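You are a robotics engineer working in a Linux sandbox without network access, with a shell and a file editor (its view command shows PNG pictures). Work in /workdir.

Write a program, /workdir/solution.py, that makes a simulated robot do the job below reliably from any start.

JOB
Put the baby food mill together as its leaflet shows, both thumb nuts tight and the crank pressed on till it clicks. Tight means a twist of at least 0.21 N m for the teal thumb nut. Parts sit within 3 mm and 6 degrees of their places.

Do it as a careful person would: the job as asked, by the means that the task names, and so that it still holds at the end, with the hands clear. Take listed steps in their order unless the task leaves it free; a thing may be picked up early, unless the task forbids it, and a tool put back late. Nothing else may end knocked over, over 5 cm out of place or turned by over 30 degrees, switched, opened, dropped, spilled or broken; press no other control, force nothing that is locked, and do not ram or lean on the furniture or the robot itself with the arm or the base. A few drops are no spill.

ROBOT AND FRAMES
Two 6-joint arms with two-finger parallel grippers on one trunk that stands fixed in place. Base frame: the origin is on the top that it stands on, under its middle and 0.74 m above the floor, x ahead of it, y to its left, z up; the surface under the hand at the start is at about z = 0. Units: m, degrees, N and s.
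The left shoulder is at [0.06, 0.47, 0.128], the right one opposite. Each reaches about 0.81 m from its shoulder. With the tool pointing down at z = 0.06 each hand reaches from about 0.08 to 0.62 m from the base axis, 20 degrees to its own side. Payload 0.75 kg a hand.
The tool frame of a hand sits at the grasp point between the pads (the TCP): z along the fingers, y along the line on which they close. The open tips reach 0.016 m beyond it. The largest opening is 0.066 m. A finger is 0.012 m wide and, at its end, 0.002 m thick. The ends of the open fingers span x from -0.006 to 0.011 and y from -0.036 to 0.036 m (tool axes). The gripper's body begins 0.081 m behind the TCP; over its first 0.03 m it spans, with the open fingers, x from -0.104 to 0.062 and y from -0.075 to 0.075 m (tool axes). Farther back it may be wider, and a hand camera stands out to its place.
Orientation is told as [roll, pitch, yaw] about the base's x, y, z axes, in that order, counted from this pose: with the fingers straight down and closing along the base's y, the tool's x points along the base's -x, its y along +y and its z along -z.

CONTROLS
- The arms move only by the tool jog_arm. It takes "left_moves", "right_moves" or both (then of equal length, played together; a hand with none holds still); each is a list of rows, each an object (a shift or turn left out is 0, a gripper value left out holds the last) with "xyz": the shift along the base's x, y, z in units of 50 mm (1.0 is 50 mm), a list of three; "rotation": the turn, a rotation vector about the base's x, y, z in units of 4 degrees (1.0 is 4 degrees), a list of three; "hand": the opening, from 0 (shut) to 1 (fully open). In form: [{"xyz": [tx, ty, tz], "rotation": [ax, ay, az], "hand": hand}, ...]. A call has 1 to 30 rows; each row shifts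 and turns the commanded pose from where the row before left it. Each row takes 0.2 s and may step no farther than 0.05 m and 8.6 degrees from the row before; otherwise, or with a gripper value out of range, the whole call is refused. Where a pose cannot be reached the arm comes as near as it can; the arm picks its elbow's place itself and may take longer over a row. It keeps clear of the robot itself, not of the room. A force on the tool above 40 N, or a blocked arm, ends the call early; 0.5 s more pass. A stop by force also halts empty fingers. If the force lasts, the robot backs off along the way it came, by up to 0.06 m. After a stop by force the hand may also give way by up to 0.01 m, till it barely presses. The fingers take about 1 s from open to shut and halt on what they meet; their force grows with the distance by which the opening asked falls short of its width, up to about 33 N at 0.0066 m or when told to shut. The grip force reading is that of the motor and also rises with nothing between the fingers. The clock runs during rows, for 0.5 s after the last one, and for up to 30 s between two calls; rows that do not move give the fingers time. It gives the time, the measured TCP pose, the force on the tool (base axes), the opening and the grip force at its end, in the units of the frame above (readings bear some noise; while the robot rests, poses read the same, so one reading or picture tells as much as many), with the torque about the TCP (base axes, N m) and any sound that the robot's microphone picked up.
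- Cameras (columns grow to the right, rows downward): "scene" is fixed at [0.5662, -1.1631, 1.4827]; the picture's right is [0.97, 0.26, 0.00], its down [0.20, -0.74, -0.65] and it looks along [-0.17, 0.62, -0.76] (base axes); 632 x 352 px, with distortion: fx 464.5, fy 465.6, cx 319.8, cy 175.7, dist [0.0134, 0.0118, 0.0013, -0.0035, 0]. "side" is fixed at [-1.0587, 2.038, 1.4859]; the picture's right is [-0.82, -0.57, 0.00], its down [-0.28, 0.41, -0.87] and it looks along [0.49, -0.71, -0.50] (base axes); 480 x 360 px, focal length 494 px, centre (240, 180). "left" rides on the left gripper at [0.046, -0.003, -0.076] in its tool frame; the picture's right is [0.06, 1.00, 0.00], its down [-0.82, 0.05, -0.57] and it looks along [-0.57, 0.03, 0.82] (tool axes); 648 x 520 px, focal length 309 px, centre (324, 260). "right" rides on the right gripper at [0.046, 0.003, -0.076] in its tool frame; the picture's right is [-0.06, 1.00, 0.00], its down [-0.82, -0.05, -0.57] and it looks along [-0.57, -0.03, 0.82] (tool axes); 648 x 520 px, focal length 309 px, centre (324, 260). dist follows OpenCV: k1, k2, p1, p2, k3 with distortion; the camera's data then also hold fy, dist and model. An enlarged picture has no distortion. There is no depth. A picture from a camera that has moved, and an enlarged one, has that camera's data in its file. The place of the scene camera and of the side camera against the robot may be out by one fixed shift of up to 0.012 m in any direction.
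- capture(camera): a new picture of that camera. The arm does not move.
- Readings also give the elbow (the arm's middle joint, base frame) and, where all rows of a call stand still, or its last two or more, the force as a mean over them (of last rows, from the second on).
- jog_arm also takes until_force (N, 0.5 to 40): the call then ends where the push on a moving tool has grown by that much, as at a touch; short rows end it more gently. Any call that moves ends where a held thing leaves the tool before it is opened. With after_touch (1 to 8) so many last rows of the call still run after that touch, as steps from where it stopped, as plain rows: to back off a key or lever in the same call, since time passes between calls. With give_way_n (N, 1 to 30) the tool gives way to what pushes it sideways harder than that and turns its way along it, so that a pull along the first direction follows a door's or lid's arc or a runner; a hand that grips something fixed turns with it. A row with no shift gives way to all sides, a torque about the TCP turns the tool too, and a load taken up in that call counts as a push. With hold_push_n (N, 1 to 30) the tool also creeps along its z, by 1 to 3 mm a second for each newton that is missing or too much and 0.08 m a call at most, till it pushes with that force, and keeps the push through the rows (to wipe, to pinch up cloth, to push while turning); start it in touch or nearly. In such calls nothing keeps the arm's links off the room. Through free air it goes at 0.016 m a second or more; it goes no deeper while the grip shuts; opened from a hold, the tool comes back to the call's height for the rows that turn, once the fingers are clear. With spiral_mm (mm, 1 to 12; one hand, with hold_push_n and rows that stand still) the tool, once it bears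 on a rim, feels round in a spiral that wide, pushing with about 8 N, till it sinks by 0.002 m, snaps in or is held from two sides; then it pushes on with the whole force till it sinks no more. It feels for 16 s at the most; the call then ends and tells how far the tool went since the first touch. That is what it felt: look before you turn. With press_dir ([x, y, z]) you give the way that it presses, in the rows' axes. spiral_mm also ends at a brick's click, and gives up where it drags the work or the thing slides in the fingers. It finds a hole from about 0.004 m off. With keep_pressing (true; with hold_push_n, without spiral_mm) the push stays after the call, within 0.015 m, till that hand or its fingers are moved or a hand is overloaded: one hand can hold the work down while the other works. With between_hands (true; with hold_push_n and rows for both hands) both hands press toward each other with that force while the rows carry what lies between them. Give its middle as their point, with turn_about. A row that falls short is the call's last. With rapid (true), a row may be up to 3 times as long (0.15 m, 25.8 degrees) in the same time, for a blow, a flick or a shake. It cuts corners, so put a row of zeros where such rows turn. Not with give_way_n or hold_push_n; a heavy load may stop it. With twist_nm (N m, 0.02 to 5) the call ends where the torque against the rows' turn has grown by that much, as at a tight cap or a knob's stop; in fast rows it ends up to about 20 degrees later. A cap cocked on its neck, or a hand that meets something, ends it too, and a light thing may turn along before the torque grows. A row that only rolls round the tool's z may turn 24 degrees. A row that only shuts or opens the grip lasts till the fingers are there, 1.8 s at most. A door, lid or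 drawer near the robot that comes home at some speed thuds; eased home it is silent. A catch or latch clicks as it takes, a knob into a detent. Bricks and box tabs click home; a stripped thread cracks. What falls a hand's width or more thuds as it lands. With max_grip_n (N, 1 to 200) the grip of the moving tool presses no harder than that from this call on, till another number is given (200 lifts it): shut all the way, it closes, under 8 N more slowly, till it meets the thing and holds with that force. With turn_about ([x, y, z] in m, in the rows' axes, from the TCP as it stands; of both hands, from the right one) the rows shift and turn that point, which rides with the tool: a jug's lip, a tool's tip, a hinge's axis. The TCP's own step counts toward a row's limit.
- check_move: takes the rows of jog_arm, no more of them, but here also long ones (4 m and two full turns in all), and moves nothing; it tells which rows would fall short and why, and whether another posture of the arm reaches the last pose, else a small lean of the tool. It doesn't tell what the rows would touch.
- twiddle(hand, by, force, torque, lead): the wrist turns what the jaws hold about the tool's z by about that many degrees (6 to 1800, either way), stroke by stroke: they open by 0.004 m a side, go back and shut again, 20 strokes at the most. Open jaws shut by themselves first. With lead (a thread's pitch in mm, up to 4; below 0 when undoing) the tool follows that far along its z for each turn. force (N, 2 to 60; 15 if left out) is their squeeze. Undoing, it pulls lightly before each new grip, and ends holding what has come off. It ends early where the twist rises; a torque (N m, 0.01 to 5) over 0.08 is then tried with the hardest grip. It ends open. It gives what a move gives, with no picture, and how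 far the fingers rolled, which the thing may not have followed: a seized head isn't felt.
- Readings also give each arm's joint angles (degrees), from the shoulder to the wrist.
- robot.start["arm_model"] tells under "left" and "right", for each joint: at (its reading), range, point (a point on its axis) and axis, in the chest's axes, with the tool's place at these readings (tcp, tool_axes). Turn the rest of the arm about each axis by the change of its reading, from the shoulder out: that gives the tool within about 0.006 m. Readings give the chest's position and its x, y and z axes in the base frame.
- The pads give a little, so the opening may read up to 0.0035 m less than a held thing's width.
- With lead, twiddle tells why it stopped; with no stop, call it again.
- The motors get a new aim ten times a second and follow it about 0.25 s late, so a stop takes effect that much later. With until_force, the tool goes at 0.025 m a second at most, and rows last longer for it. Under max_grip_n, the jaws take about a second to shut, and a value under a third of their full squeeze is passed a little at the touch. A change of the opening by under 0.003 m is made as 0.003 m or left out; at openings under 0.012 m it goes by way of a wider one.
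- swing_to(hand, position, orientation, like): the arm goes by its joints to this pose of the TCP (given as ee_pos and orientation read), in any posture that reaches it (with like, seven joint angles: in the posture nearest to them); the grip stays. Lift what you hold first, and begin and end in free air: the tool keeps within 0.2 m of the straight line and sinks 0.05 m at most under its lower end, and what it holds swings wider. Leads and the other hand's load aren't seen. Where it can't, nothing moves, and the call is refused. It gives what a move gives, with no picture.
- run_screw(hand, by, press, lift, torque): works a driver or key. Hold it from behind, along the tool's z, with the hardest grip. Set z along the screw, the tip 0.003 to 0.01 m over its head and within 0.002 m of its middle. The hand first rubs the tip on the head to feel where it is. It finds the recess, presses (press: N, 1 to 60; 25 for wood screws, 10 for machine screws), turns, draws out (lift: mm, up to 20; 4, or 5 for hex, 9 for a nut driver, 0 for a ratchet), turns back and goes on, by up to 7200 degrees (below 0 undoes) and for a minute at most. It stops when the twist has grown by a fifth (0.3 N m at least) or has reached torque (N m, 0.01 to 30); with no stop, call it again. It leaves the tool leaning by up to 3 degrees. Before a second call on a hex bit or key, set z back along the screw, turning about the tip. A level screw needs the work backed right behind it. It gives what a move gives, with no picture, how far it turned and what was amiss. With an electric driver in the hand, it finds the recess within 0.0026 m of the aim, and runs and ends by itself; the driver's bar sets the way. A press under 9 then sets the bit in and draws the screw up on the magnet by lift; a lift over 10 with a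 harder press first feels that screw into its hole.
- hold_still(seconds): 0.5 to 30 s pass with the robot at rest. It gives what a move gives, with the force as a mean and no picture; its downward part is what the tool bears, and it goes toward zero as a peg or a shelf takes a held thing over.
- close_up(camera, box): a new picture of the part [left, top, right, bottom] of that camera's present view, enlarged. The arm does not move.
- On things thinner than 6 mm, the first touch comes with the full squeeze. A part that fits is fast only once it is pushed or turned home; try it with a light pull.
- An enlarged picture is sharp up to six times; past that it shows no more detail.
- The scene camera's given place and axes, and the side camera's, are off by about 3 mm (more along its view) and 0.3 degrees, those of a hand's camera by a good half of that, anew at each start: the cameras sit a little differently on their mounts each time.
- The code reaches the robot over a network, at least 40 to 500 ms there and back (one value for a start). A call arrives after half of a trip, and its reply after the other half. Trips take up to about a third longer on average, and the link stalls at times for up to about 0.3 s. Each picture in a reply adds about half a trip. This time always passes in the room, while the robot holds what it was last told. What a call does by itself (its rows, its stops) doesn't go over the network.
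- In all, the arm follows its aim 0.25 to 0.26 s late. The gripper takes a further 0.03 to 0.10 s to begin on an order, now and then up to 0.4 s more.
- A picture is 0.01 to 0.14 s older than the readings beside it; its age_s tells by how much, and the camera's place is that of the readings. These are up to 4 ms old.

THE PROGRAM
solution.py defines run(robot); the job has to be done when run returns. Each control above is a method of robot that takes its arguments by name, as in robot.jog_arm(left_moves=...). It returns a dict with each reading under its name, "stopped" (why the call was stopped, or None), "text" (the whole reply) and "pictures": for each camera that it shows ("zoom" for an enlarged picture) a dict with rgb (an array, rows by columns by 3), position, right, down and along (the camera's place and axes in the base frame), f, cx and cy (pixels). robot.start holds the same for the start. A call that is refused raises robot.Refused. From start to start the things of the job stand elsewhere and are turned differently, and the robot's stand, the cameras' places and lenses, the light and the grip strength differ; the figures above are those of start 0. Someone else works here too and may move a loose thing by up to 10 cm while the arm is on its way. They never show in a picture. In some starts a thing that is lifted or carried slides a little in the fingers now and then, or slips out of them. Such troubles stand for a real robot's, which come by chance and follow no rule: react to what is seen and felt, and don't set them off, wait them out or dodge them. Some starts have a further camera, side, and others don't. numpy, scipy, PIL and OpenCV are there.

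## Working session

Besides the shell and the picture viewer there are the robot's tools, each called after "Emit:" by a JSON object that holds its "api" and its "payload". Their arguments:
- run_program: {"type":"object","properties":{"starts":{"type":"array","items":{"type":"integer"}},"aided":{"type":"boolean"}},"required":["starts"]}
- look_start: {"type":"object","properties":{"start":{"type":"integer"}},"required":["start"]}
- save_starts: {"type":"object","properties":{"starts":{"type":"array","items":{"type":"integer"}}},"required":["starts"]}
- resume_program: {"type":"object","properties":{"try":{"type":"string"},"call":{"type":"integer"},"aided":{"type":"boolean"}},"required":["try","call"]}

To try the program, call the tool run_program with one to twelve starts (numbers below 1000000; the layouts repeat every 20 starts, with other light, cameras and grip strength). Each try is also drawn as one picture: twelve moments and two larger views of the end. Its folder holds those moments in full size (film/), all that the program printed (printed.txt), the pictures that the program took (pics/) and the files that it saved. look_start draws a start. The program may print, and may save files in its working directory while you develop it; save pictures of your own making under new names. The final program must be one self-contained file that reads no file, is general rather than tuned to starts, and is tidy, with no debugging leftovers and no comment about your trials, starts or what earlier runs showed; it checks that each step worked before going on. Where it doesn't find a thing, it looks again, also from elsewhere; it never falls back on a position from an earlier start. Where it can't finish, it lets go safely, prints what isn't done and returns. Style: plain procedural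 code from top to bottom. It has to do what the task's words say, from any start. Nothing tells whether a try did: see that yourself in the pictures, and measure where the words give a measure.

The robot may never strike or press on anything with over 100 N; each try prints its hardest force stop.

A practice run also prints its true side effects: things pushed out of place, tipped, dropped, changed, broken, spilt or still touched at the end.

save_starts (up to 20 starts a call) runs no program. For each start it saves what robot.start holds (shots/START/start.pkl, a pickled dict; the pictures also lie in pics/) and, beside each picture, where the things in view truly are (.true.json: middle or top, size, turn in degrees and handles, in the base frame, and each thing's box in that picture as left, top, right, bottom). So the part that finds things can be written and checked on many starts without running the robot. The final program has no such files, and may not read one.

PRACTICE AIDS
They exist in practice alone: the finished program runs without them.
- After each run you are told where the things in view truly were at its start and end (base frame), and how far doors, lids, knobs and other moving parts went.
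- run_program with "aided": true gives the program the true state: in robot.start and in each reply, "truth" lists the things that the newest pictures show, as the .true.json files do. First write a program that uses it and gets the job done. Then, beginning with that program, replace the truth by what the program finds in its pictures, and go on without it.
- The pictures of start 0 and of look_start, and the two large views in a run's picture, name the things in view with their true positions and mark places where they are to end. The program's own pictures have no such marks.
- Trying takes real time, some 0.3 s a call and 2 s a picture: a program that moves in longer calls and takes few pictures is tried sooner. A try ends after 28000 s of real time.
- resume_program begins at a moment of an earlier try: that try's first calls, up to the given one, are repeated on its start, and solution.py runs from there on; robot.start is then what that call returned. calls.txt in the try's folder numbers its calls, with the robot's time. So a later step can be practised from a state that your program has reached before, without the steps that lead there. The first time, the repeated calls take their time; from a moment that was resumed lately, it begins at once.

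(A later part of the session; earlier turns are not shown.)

```bash
cd /workdir; ls; wc -l src/*.py dev/*.py; cat src/a_geom.py src/b_parts.py
```

```text
dev
pics
runs
shots
solution.py
src
start0
  151 src/a_geom.py
   95 src/b_parts.py
  187 src/c_vision.py
  159 src/d_arm.py
  235 src/e_room.py
   73 src/f_survey.py
    7 dev/a1.py
   56 dev/base.py
   48 dev/dv.py
   13 dev/g1.py
   18 dev/g2.py
   13 dev/g3.py
   41 dev/g4.py
   21 dev/hook.py
   30 dev/k1.py
   20 dev/k2.py
   11 dev/k3.py
   11 dev/k4.py
    5 dev/k5.py
   13 dev/mont.py
   22 dev/s1.py
   46 dev/s2.py
   14 dev/truth.py
 1289 total
from functools import lru_cache
from itertools import product

import cv2
import numpy as np
from scipy.optimize import least_squares
from scipy.spatial import ConvexHull
from scipy.spatial.transform import Rotation

MM = 0.001
UP = np.array([0.0, 0.0, 1.0])


# ---------------------------------------------------------------- rigid motions

def frame(position=(0, 0, 0), axes=None):
    T = np.eye(4)
    T[:3, 3] = position
    if axes is not None:
        T[:3, :3] = axes
    return T


def turn(axis, degrees):
    vector = np.eye(3)['xyz'.index(axis)] if isinstance(axis, str) else unit(axis)
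    return frame(axes=cv2.Rodrigues(vector * np.radians(degrees))[0])


def unit(vector):
    vector = np.asarray(vector, float)
    return vector / np.maximum(np.linalg.norm(vector, axis=-1, keepdims=True), 1e-12)


def inv(T):
    return frame(-T[:3, :3].T @ T[:3, 3], T[:3, :3].T)


def apply(T, points):
    return np.asarray(points, float) @ T[:3, :3].T + T[:3, 3]


def motion(step):
    """The transform of a small step: a shift and a rotation vector."""
    return frame(step[:3], cv2.Rodrigues(np.array(step[3:], float))[0])


def step_of(T):
    return np.r_[T[:3, 3], Rotation.from_matrix(T[:3, :3]).as_rotvec()]


def gap(A, B):
    """Shift and rotation vector, in base axes, that lead from pose A to pose B."""
    return np.r_[B[:3, 3] - A[:3, 3], Rotation.from_matrix(B[:3, :3] @ A[:3, :3].T).as_rotvec()]


def nudged(T, step):
    return frame(T[:3, 3] + step[:3], motion(step)[:3, :3] @ T[:3, :3])


def raised(T, height):
    return frame((0, 0, height)) @ T


def angle(a, b):
    return np.degrees(np.arccos(np.clip(unit(a) @ unit(b), -1, 1)))


# ---------------------------------------------------------------- meshes, drawn in millimetres

COLOURS = ['other', 'teal', 'green', 'orange', 'yellow', 'red', 'cream', 'steel', 'tray', 'finger']


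def lathe(colour, profile, x=0.0, sides=32):
    """A solid of revolution; its (radius, height) profile climbs the outer wall."""
    around = np.arange(sides) * 2 * np.pi / sides
    ring = np.c_[np.cos(around), np.sin(around)] * (1 + np.pi ** 2 / (3 * sides ** 2))
    points = np.vstack([np.c_[ring * r + (x, 0), np.full(sides, z)] for r, z in profile])
    faces = []
    for i in range(len(profile)):
        j = (i + 1) % len(profile)
        for k in range(sides):
            m = (k + 1) % sides
            if profile[i][0] > 0:
                faces.append((i * sides + k, i * sides + m, j * sides + m))
            if profile[j][0] > 0:
                faces.append((i * sides + k, j * sides + m, j * sides + k))
    return points, np.array(faces), colour


def hull(colour, points):
    """The convex solid round the points."""
    points = np.array(points, float)
    shell = ConvexHull(points)
    faces = shell.simplices.copy()
    a, b, c = points[faces.T]
    inward = np.sum(np.cross(b - a, c - a) * shell.equations[:, :3], 1) < 0
    faces[inward] = faces[inward, ::-1]
    return points, faces, colour


def box(colour, xs, ys, zs, T=np.eye(4)):
    return hull(colour, apply(T, [(x, y, z) for x in xs for y in ys for z in zs]))


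def slab(colour, half_x, half_y, corner, zs):
    """A plate with rounded corners."""
    arc = np.radians(np.linspace(0, 90, 7))
    return hull(colour, [(sx * (half_x - corner + corner * np.cos(a)), sy * (half_y - corner + corner * np.sin(a)), z)
                         for a in arc for sx in (-1, 1) for sy in (-1, 1) for z in zs])


def solid(*pieces):
    """One mesh of several pieces, with its edges and the two faces at each."""
    points, faces, colours, edges, sides = [], [], [], [], []
    for P, F, colour in pieces:
        _, first, same = np.unique(np.round(P, 4) + 0.0, axis=0, return_index=True, return_inverse=True)
        F = first[same.ravel()][F] + len(points)
        met = {}
        for k, face in enumerate(F, len(faces)):
            for a, b in zip(face, np.roll(face, 1)):
                if (b, a) in met:
                    edges.append((a, b))
                    sides.append((k, met[b, a]))
                met[a, b] = k
        points += list(P * MM)
        faces += list(F)
        colours += [COLOURS.index(colour)] * len(F)
    points, faces, edges, sides = map(np.array, (points, faces, edges, sides))
    a, b, c = points[faces.T]
    normals = unit(np.cross(b - a, c - a))
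    bend = np.sum(normals[sides[:, 0]] * normals[sides[:, 1]], 1)
    keep = bend < 0.9999
    return dict(points=points, faces=faces, colours=np.array(colours), normals=normals,
                edges=edges[keep], sides=sides[keep], crease=bend[keep] < 0.85)


def cloud_of(mesh, spacing=3 * MM):
    """Points all over the surface of a mesh."""
    points = []
    for a, b, c in mesh['points'][mesh['faces']]:
        count = int(max(np.linalg.norm(b - a), np.linalg.norm(c - a)) / spacing) + 1
        u, v = np.mgrid[:count + 1, :count + 1].reshape(2, -1, 1) / count
        points.append((a + u * (b - a) + v * (c - a))[(u + v)[:, 0] < 1.001])
    points = np.vstack(points)
    return points[np.unique(np.round(points / spacing), axis=0, return_index=True)[1]]


def shell_of(points, margin):
    """The corners and planes of the convex hull, with the room to be left round it."""
    shell = ConvexHull(points)
    return points[shell.vertices], np.unique(np.round(shell.equations, 5), axis=0), margin


# ---------------------------------------------------------------- the mill and the hand

POST = 72
PAD = 3
TIP = 16
DOWN = frame(axes=np.diag([-1.0, 1.0, -1.0]))


def tube(colour, outer, bore, chamfer, bottom, top, x=0.0, sides=24):
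    return lathe(colour, [(bore + chamfer, bottom), (outer, bottom), (outer, top), (bore + chamfer, top),
                          (bore, top - chamfer), (bore, bottom + chamfer)], x, sides)


MESHES = dict(
    stand=solid(slab('teal', 99.7, 54.8, 25, (4.5, 17.3)),
                lathe('teal', [(32.7, 17.5), (32.7, 23.8), (28.3, 23.8), (28.3, 17.5)], sides=40),
                *[lathe('teal', [(0, 17.3), (12.8, 17.3), (10, 79), (0, 79)], x, 20) for x in (-POST, POST)],
                *[lathe('steel', [(0, 79), (4.9, 79), (4.9, 139.5), (3.85, 140.5), (3.85, 152.5), (3, 154), (0, 154)], x, 16)
                  for x in (-POST, POST)]),
    cup=solid(lathe('green', [(0, 0), (27, 0), (27, 48), (24.5, 48), (24.5, 3), (0, 3)], sides=40)),
    hopper=solid(lathe('orange', [(21, 0), (33, 0), (33, 10), (52.5, 57), (50, 57), (31.7, 10), (31.7, 7), (21, 7)], sides=48),
                 *[tube('orange', 10.4, 5.6, 2, 7, 57, x) for x in (-POST, POST)],
                 *[box('orange', (50 * s, 63 * s), (-3, 3), (34, 55)) for s in (-1, 1)]),
    sieve=solid(lathe('steel', [(0, 0), (31, 0), (31, 3), (0, 3)], sides=40),
                lathe('cream', [(0, 3), (7, 3), (7, 17), (4.5, 17), (3.4, 15.8), (3.4, 4), (0, 4)], sides=24)),
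    paddle=solid(lathe('steel', [(0, 0), (2.2, 0), (3, 1), (3, 14), (4, 21), (4, 64), (3, 64.5), (3, 76), (0, 76)], sides=16),
                 lathe('yellow', [(0, 14), (9, 14), (9, 21), (0, 21)], sides=24),
                 *[box('yellow', (9, 28), (-1, 1), (-9, 9), turn('z', a) @ frame((0, 0, 10.6)) @ turn('x', 30)) for a in (0, 180)]),
    sleeve=solid(tube('green', 9, 4.4, 1.2, 0, 25)),
    bridge=solid(box('cream', (-62, -10), (-8, 8), (0, 12)), box('cream', (10, 62), (-8, 8), (0, 12)),
                 tube('cream', 13, 4.4, 2.3, 0, 12), *[tube('cream', 13, 5.5, 2.3, 0, 12, x) for x in (-POST, POST)]),
    nut=solid(tube('teal', 14.5, 4.2, 0.8, 0, 16)),
    crank=solid(lathe('red', [(0, 15), (3.3, 15), (3.3, 1.5), (4.6, 0), (12.5, 0), (12.5, 23), (0, 23)], sides=28),
                box('red', (10, 39.8), (-4.6, 4.6), (16, 22)),
                lathe('red', [(0, 22), (6, 22), (8, 28), (8, 42), (5.9, 45), (0, 45)], 36, 20)))
TRAY_RIM = [box('tray', (-130, 130), (111 * s, 115 * s), (0, 10)) for s in (-1, 1)] + [
    box('tray', (126 * s, 130 * s), (-115, 115), (0, 10)) for s in (-1, 1)]
MESHES.update({'left tray': solid(*TRAY_RIM, box('tray', (-76, -54), (40, 46), (4, 20))),
               'right tray': solid(*TRAY_RIM, box('tray', (63, 77), (-62, -48), (4, 20)))})
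TRAY_FLOOR = 4 * MM

# For each kind: its colour, whether it is round, and the ways (in its own axes) that may point down as it lies about.
KINDS = dict(
    stand=('teal', False, [(0, 0, -1)]),
    cup=('green', True, [(0, 0, -1), (1, 0, 0), (0, 0, 1)]),
    hopper=('orange', False, [(0, 0, -1), (0, 1, -0.4), (0, 0, 1)]),
    sieve=('cream', True, [(0, 0, -1), (14, 0, 24)]),
    paddle=('yellow', False, [(0, 0, -1), (0, 1, 0.12), (0, 1, -1.43), (1, 0.3, 0.4), (1, 0, -5)]),
    sleeve=('green', True, [(0, 0, -1), (1, 0, 0)]),
    bridge=('cream', False, [(0, 0, -1), (0, 1, 0)]),
    nut=('teal', True, [(0, 0, -1), (1, 0, 0)]),
    crank=('red', False, [(0, 0, -1), (0.12, 1, 0), (0.12, -1, 0), (-0.5, 0, 1), (0.6, 0, -1)]))


@lru_cache(None)
def cloud(kind):
    return cloud_of(MESHES[kind])


def resting(kind, down):
    """The pose of a part that lies over the origin with this way of its own pointing down."""
    T = frame(axes=Rotation.align_vectors([-UP], [unit(down)])[0].as_matrix())
    points = apply(T, MESHES[kind]['points'])
    return frame(-np.r_[(points.min(0) + points.max(0))[:2] / 2, points[:, 2].min()]) @ T


def middle(kind, pose):
    points = MESHES[kind]['points']
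    return apply(pose, (points.min(0) + points.max(0)) / 2)


def extent(kind):
    return np.linalg.norm(np.ptp(MESHES[kind]['points'], axis=0))


@lru_cache(None)
def hand_model(width):
    """A hand that is open by this many whole millimetres, in its tool frame: its meshes and its convex shells."""
    blades, roots = [], []
    for side in (1, -1):
        tip, knee, bump, root = ([(x, side * (width / 2 + y), z) for x in xs for y in ys] for xs, ys, z in (
            ((-2, 8), (0, 1.6), TIP), ((-19.7, 17.7), (5, 23.9), -33), ((-25, 27), (6.3, 27), -46), ((-22, 20), (8, 28), -81)))
        blades.append(hull('finger', tip + knee))
        roots.append(hull('finger', knee + bump + root))
    body = [box('other', (-25, 25), (-75, 75), (-111, -81)), box('other', (-104, -20), (-23, 23), (-150, -94)),
            box('other', (-32, 32), (-35, 35), (-230, -111)), box('other', (20, 62), (-20, 20), (-111, -78))]
    shells = [shell_of(piece[0] * MM, margin * MM) for group, margin in ((blades, 0), (roots, 2), (body, 5)) for piece in group]
    return dict(blades=solid(*blades), fingers=solid(*blades, *roots), whole=solid(*blades, *roots, *body), shells=shells)


@lru_cache(None)
def hand_cloud():
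    return cloud_of(hand_model(66)['whole'], 12 * MM)
```

```bash
cd /workdir; cat src/c_vision.py src/d_arm.py
```

```text
# ---------------------------------------------------------------- pictures and edge fitting

HUES = {'teal': (177, 20, 0.36), 'green': (100, 26, 0.36), 'orange': (23, 11, 0.5), 'yellow': (49, 12, 0.3),
        'red': (358, 11, 0.42)}


def ramp(value, low, high):
    return np.clip((value - low) / (high - low), 0, 1)


def view_of(picture):
    """A picture with its camera and, for each colour of the parts, a map of how well the pixels match it."""
    rgb = cv2.GaussianBlur(np.asarray(picture['rgb'], np.float32) / 255, (0, 0), 0.8)
    hue, saturation, value = cv2.split(cv2.cvtColor(rgb, cv2.COLOR_RGB2HSV))
    maps = np.zeros((len(COLOURS),) + hue.shape, np.float32)
    for colour, (middle, spread, least) in HUES.items():
        off = np.abs((hue - middle + 180) % 360 - 180)
        maps[COLOURS.index(colour)] = (ramp(off, spread + 6, spread - 2) * ramp(saturation, least - 0.08, least + 0.08)
                                       * ramp(value, 0.05, 0.11))
    warm = rgb[..., 0] - np.maximum(rgb[..., 2] + 0.01, rgb[..., 1] - 0.035)
    maps[COLOURS.index('cream')] = (ramp(warm + ramp(value, 0.85, 0.97) * 0.04, -0.01, 0.02) * ramp(saturation, 0.42, 0.3)
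                                    * ramp(value, 0.25, 0.4))
    u, _, vt = np.linalg.svd(np.c_[picture['right'], picture['down'], picture['along']])
    return dict(lab=cv2.cvtColor(rgb, cv2.COLOR_RGB2Lab), maps=maps, camera=frame(picture['position'], u @ vt),
                f=picture['f'], centre=np.array([picture['cx'] - 0.5, picture['cy'] - 0.5]), size=np.array(hue.shape[::-1]))


def pixels(view, points):
    local = apply(inv(view['camera']), points)
    return view['centre'] + view['f'] * local[..., :2] / np.maximum(local[..., 2:], 1e-3)


def rays(view, spots):
    """Directions through pixels, in the camera's axes, of depth one."""
    spots = np.atleast_2d(spots)
    return np.c_[(spots - view['centre']) / view['f'], np.ones(len(spots))]


def cast(view, bodies, spots):
    """Depth, colour, normal and body number of what each pixel should show."""
    through = rays(view, spots).astype(np.float32)
    depth, colour = np.full(len(through), 9.0), np.zeros(len(through), int)
    normal, owner = np.zeros((len(through), 3)), np.full(len(through), -1)
    for number, (mesh, pose) in enumerate(bodies):
        T = inv(view['camera']) @ pose
        points, normals = apply(T, mesh['points']), mesh['normals'] @ T[:3, :3].T
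        near = np.arange(len(through))
        if points[:, 2].min() > 0.002:
            flat = points[:, :2] / points[:, 2:]
            near = np.flatnonzero(np.all((through[:, :2] >= flat.min(0)) & (through[:, :2] <= flat.max(0)), 1))
        offset = np.sum(normals * points[mesh['faces'][:, 0]], 1)
        front = np.flatnonzero(offset < 0)
        a, b, c = points[mesh['faces'][front].T]
        inside = np.ones((len(near), len(front)), bool)
        for p, q in ((a, b), (b, c), (c, a)):
            inside &= through[near] @ np.cross(p, q).T.astype(np.float32) <= 0
        ray, face = np.nonzero(inside)
        ray, face = near[ray], front[face]
        far = offset[face] / np.minimum(np.sum(normals[face] * through[ray], 1), -1e-9)
        order = np.argsort(-far)
        order = order[far[order] < depth[ray[order]]]
        ray, face = ray[order], face[order]
        depth[ray], colour[ray], normal[ray], owner[ray] = far[order], mesh['colours'][face], normals[face], number
    return depth, colour, normal, owner


def outline(view, bodies, others, most):
    """Points on the edges of the bodies that the view should show, with the way across them and the colours beside."""
    ends = []
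    for mesh, pose in bodies:
        eye = apply(inv(pose), view['camera'][:3, 3])
        facing = np.sum(mesh['normals'] * (eye - mesh['points'][mesh['faces'][:, 0]]), 1) > 0
        one, two = facing[mesh['sides'].T]
        ends.append(apply(pose, mesh['points'][mesh['edges'][(one != two) | (one & mesh['crease'])]]))
    ends = np.vstack(ends)
    ends = ends[apply(inv(view['camera']), ends)[..., 2].min(1) > 0.01]
    flat = pixels(view, ends)
    shown = np.all((flat.max(1) > 0) & (flat.min(1) < view['size']), 1)
    ends, flat = ends[shown], flat[shown]
    along = flat[:, 1] - flat[:, 0]
    run = np.r_[0, np.cumsum(np.minimum(np.linalg.norm(along, axis=1), view['size'][0]))]
    marks = np.arange(0.5, run[-1], max(2.5, run[-1] / most))
    k = np.searchsorted(run, marks) - 1
    share = ((marks - run[k]) / (run[k + 1] - run[k]))[:, None]
    points = ends[k, 0] * (1 - share) + ends[k, 1] * share
    across = unit(along[k][:, ::-1] * (1, -1))
    spots = pixels(view, points)
    shown = np.all((spots > 4) & (spots < view['size'] - 5), 1)
    points, across, spots = points[shown], across[shown], spots[shown]
    depth, colour, normal, owner = (x.reshape(2, len(spots), *x.shape[1:]) for x in
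                                    cast(view, bodies + others, np.r_[spots - 0.7 * across, spots + 0.7 * across]))
    distance = apply(inv(view['camera']), points)[:, 2]
    pixel = distance / view['f']
    grazing = np.abs(np.sum(normal * unit(rays(view, spots)), 2))
    touching = np.abs(depth - distance) < 0.3 * MM + 1.5 * pixel / np.maximum(grazing, 0.12)
    seen = np.any(touching & (owner >= 0) & (owner < len(bodies)), 0) & np.all(touching | (depth > distance), 0)
    jump = ~touching.all(0) | (colour[0] != colour[1])
    keep = seen & (jump | (np.sum(normal[0] * normal[1], 1) < 0.85))
    return dict(points=points[keep], across=across[keep], spots=spots[keep], colours=colour[:, keep], jump=jump[keep])


def edge_candidates(view, line, reach):
    """For each outline point, the three best edges across it: their offsets in pixels and their weights."""
    steps = np.arange(-reach - 4, reach + 5, dtype=np.float32)
    grid = (line['spots'][:, None] + line['across'][:, None] * steps[:, None]).astype(np.float32)
    side = (line['across'][:, None, ::-1] * (1.2, -1.2)).astype(np.float32)

    def sample(image):
        return sum(cv2.remap(image, grid + k * side, None, cv2.INTER_LINEAR, borderMode=cv2.BORDER_REPLICATE)
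                   for k in (-1, 0, 1)) / 3

    lab = sample(view['lab'])
    slope = np.linalg.norm(lab[:, 2:] - lab[:, :-2], axis=2)[:, 2:-2]
    before, now, after = slope[:, :-2], slope[:, 1:-1], slope[:, 2:]
    first, second = line['colours']
    gate = np.where((first == second)[:, None], 0.15, np.full(now.shape, 0.3))
    known = np.zeros(len(first), bool)
    for colour in np.unique(line['colours']):
        if COLOURS[colour] in HUES or COLOURS[colour] == 'cream':
            match = sample(view['maps'][colour])
            low = np.maximum(match[:, :-8], match[:, 2:-6]), np.minimum(match[:, :-8], match[:, 2:-6])
            high = np.maximum(match[:, 8:], match[:, 6:-2]), np.minimum(match[:, 8:], match[:, 6:-2])
            score = np.where(((first == colour) & (second == colour))[:, None], 0.35 * low[0] * high[0],
                             np.where((first == colour)[:, None], low[0] * (1 - 0.9 * high[1]), high[0] * (1 - 0.9 * low[1])))
            here = (first == colour) | (second == colour)
            gate[here] = np.maximum(gate[here] * known[here, None], score[here])
            known |= here
    weight = np.where((now >= before) & (now > after), gate * now ** 2 / (now ** 2 + 16), 0)
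    fine = 0.5 * (after - before) / np.maximum(2 * now - before - after, 1e-6)
    best = np.argsort(-weight * np.exp(-0.5 * (steps[4:-4] / reach) ** 2), axis=1)[:, :3]
    return np.take_along_axis(steps[4:-4] + np.clip(fine, -0.5, 0.5), best, 1), np.take_along_axis(weight, best, 1)


def fit(views, bodies, others, origin, spread, search, most=900):
    """Move the bodies as one until their edges lie on those of the views.

    spread is the doubt about the three shifts (mm) and turns (degrees) in the frame origin, search how far off (mm) an
    edge is first sought. Gives the move, the share of the colour edges that were found, and the remaining doubt."""
    prior = np.diag(1 / np.r_[np.array(spread[:3]) * MM, np.radians(spread[3:])] ** 2)
    state, information, share = np.eye(4), prior, 0.0
    widths = [search * MM * 0.55 ** k for k in range(9) if search * 0.55 ** k > 0.9] + [0.8 * MM] * 2
    for width in widths:
        now = origin @ state
        moved = [(mesh, now @ inv(origin) @ pose) for mesh, pose in bodies]
        rows = []
        for view in views:
            line = outline(view, moved, others, most)
            if len(line['points']) < 8:
                continue
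            local = apply(inv(view['camera']), line['points'])
            scale = local[:, 2] / view['f']
            offsets, weights = edge_candidates(view, line, int(np.clip(width / np.median(scale), 3, 70)))
            pull = np.c_[line['across'], -np.sum(line['across'] * local[:, :2], 1) / local[:, 2]]
            pull = pull @ view['camera'][:3, :3].T @ now[:3, :3]
            rows.append((np.c_[pull, np.cross(apply(inv(now), line['points']), pull)], offsets * scale[:, None], weights,
                         scale, line['colours'][0] != line['colours'][1]))
        if not rows:
            return np.eye(4), 0.0, np.linalg.inv(prior)
        J, offsets, weights, scale, border = (np.concatenate(x) for x in zip(*rows))
        step = np.zeros(6)
        for sigma in width * np.array([0.7, 0.6, 0.5, 0.4, 0.3, 0.25, 0.2]):
            sigma = np.maximum(sigma, 0.8 * scale)[:, None]
            miss = offsets - (J @ step)[:, None]
            like = weights * np.exp(-0.5 * (miss / sigma) ** 2)
            belief = like / (like.sum(1, keepdims=True) + 0.04) * weights / sigma ** 2 * min(1, 60 / len(J))
            information = J.T @ (J * belief.sum(1)[:, None]) + prior
            step = np.linalg.solve(information, J.T @ np.sum(belief * offsets, 1) - prior @ step_of(state))
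        state = state @ motion(step)
        found = np.any((np.abs(miss) < np.maximum(0.6 * MM, 1.5 * scale)[:, None]) & (weights > 0.1), 1)
        share = found[border].sum() / max(border.sum(), 15)
    return origin @ state @ inv(origin), share, np.linalg.inv(information)


def silhouette(view, bodies, colour=None, shrink=1):
    """The pixels that the bodies, or their faces of one colour, cover."""
    mask = np.zeros(view['size'][::-1] // shrink, np.uint8)
    for mesh, pose in bodies:
        eye = apply(inv(pose), view['camera'][:3, 3])
        use = np.sum(mesh['normals'] * (eye - mesh['points'][mesh['faces'][:, 0]]), 1) > 0
        if colour:
            use &= mesh['colours'] == COLOURS.index(colour)
        flat = np.clip((pixels(view, apply(pose, mesh['points'])) + 0.5) / shrink - 0.5, -3000, 3000)
        for triangle in np.round(flat[mesh['faces'][use]] * 8).astype(np.int32):
            cv2.fillConvexPoly(mask, triangle, 1, shift=3)
    return mask


# ---------------------------------------------------------------- the arms

HANDS = ('left', 'right')
SIDE = {'left': 1, 'right': -1}
OTHER = {'left': 'right', 'right': 'left'}
JOINTS = [0, 1, 3, 4, 5, 6]
OPEN = 66
state = {}
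arms = {}


class Trouble(Exception):
    """A step did not go as it should."""


def call(control, **arguments):
    reply = getattr(state['robot'], control)(**arguments)
    if 'left_ee_pos' in reply:
        state['reply'] = reply
    return reply


def set_up(robot):
    state.update(robot=robot, reply=robot.start)
    chest = frame(robot.start['chest position'], np.array(robot.start['chest axes']).T)
    for hand in HANDS:
        model = robot.start['arm_model'][hand]
        u, _, vt = np.linalg.svd(np.array(model['tool_axes']).T)
        arms[hand] = dict(at=np.radians(model['at'])[JOINTS], limits=np.radians(model['range'])[JOINTS],
                          axes=unit(np.array(model['axis'])[JOINTS]) @ chest[:3, :3].T,
                          points=apply(chest, model['point'])[JOINTS], tool=chest @ frame(model['tcp'], u @ vt),
                          offsets=np.zeros(6), trim=np.zeros(6), base=np.eye(4), mount=np.eye(4), fingers=np.zeros(6), held=None)
        arms[hand]['lens'] = inv(read_pose(hand)) @ view_of(robot.start['pictures'][hand])['camera']
        arms[hand]['command'] = joints(hand)


def chain(hand, q):
    """The tool's pose for these joint angles, its Jacobian and the joints' places."""
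    arm, T, axes, points = arms[hand], np.eye(4), [], []
    for axis, point, change in zip(arm['axes'], arm['points'], q - arm['at']):
        axes.append(T[:3, :3] @ axis)
        points.append(T[:3, :3] @ point + T[:3, 3])
        R = cv2.Rodrigues(axis * change)[0]
        T = T @ frame(point - R @ point, R)
    T, axes, points = T @ arm['tool'], np.array(axes), np.array(points)
    return T, np.r_[np.cross(axes, T[:3, 3] - points).T, axes.T], points


def read_pose(hand):
    axes = Rotation.from_euler('xyz', state['reply'][hand + '_orientation'], degrees=True).as_matrix()
    return frame(state['reply'][hand + '_ee_pos'], axes) @ DOWN


def joints(hand, read=None):
    """The joint angles, made finer with a reading of the tool's pose."""
    q = np.radians(state['reply'][hand + '_joint angles'])[JOINTS]
    T, J, _ = chain(hand, q)
    return q + np.linalg.solve(J.T @ J + 1e-5 * np.eye(6), J.T @ gap(T, read_pose(hand) if read is None else read))


def tool(hand, q=None):
    """Where the tool truly is, by the calibration."""
    q = joints(hand) if q is None else q
    return arms[hand]['base'] @ chain(hand, q + arms[hand]['offsets'])[0]


def opening(hand):
    return int(round(state['reply'][hand + '_grip_width'] / MM))


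def posture(hand, pose, near=None, margin=6):
    """Joint readings that put the tool at this pose, or None where the arm cannot get there with ease."""
    arm = arms[hand]
    goal = inv(arm['base']) @ pose
    if near is None:
        q = np.radians([0.0, 10, 80, 0, 80, 0])
        T, J, points = chain(hand, q)
        wrist = goal[:3, 3] - goal[:3, 2] * np.linalg.norm(T[:3, 3] - points[4]) - points[1]
        if np.linalg.norm(wrist) > np.linalg.norm(points[2] - points[1]) + np.linalg.norm(points[4] - points[2]):
            return None
        q[0] = (np.arctan2(wrist[1], wrist[0]) - np.arctan2(*(points[4] - points[1])[1::-1])) * J[5, 0]
        T, J, _ = chain(hand, q)
        twist = Rotation.from_matrix(goal[:3, :3] @ T[:3, :3].T).as_quat()
        q[5] = 2 * np.arctan2(twist[:3] @ J[3:, 5], twist[3])
    else:
        q = near + arm['offsets']
    for _ in range(20):
        T, J, _ = chain(hand, q)
        miss = gap(T, goal)
        if np.abs(miss).max() < 2e-5:
            break
        step = np.linalg.solve(J.T @ J + 1e-5 * np.eye(6), J.T @ miss)
        q = q + step * min(1, 0.6 / np.abs(step).max())
    else:
        return None
    q = (q - arm['offsets'] + np.pi) % (2 * np.pi) - np.pi
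    inside = np.all((q > arm['limits'][:, 0] + np.radians(margin)) & (q < arm['limits'][:, 1] - np.radians(margin)))
    elbow, roll, pitch = np.degrees(q[2:5])
    return q if inside and 18 + margin < elbow < 158 - margin and abs(roll) < 110 - margin and pitch > 12 + margin else None


def lag(hand, q, direction):
    """How far the command has to lead each joint: by its sag and, in the direction of travel, by its friction."""
    T, J, points = chain(hand, q)
    centres = np.array([points[1] + points[2], points[2] + points[4], points[4] + T[:3, 3]]) / 2
    load = np.array([sum(J[3:, j] @ np.cross(centre - points[j], UP * weight)
                         for last, centre, weight in zip((1, 2, 4), centres, (7.8, 7.5, 7.5)) if j <= last) for j in range(6)])
    friction = np.array([0.12, 0.06, 0.05, 0.13, 0.13, 0.08]) + 0.1 * np.abs(load)
    return np.radians(np.array([0, 0.14, 0.13, 0.5, 0.3, 0]) * load + direction * friction) + arms[hand]['trim']


def send(hand, path, **options):
    """Command these joint angles one after the other, as rows of the tool. Tells whether all were carried out."""
    arm, rows, ends = arms[hand], [], [arms[hand]['command']]
    for q in path:
        start = ends[-1]
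        step = gap(chain(hand, start)[0], chain(hand, q)[0])
        count = int(max(np.linalg.norm(step[:3]) / 0.047, np.degrees(np.linalg.norm(step[3:])) / 8.2)) + 1
        for k in range(1, count + 1):
            ends.append(start + (q - start) * k / count)
            step = gap(chain(hand, ends[-2])[0], chain(hand, ends[-1])[0])
            rows.append({'xyz': (step[:3] / 0.05).tolist(), 'rotation': (np.degrees(step[3:]) / 4).tolist()})
    for first in range(0, len(rows), 30):
        reply = call('jog_arm', **{hand + '_moves': rows[first:first + 30]}, **options)
        arm['command'] = ends[min(first + 30, len(rows))]
        if reply['stopped'] or 'out of reach' in reply['text']:
            arm['command'] = joints(hand)
            return False
    return True


def spaced(hand, start, end, speed):
    """Joint angles from start to end, a row's step apart, easing in and out."""
    poses = [chain(hand, start + (end - start) * s)[0] for s in np.linspace(0, 1, 5)]
    steps = np.array([gap(a, b) for a, b in zip(poses, poses[1:])]) * 4
    count = int(np.ceil(max(np.linalg.norm(steps[:, :3], axis=1).max() / (0.2 * speed),
                            np.degrees(np.linalg.norm(steps[:, 3:], axis=1).max()) / 7)))
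    pace = np.ones(max(count, 1)) if count < 4 else np.r_[0.35, 0.7, np.ones(count - 2), 0.7, 0.35]
    return [start + (end - start) * s for s in np.cumsum(pace) / pace.sum()]


def drive(hand, path, learn=0.3):
    """Follow the joint angles, taking up the joints' play on the way and letting it go at the end."""
    steps = np.diff([joints(hand)] + path, axis=0)
    aims = [q + lag(hand, q, np.clip(step / np.radians(0.12), -1, 1)) for q, step in zip(path, steps)]
    done = send(hand, aims + [aims[-1], path[-1] + lag(hand, path[-1], 0)])
    if done:
        arms[hand]['trim'] = np.clip(arms[hand]['trim'] + learn * (path[-1] - joints(hand)), -0.012, 0.012)
    return done


def pointing(position, yaw=0, pitch=0, roll=0):
    return frame(position) @ turn('z', yaw) @ turn('y', pitch) @ turn('x', roll) @ DOWN


def grip(hand, width, force=200):
    call('jog_arm', **{hand + '_moves': [{'hand': min(width / OPEN, 1)}]}, max_grip_n=force)
```

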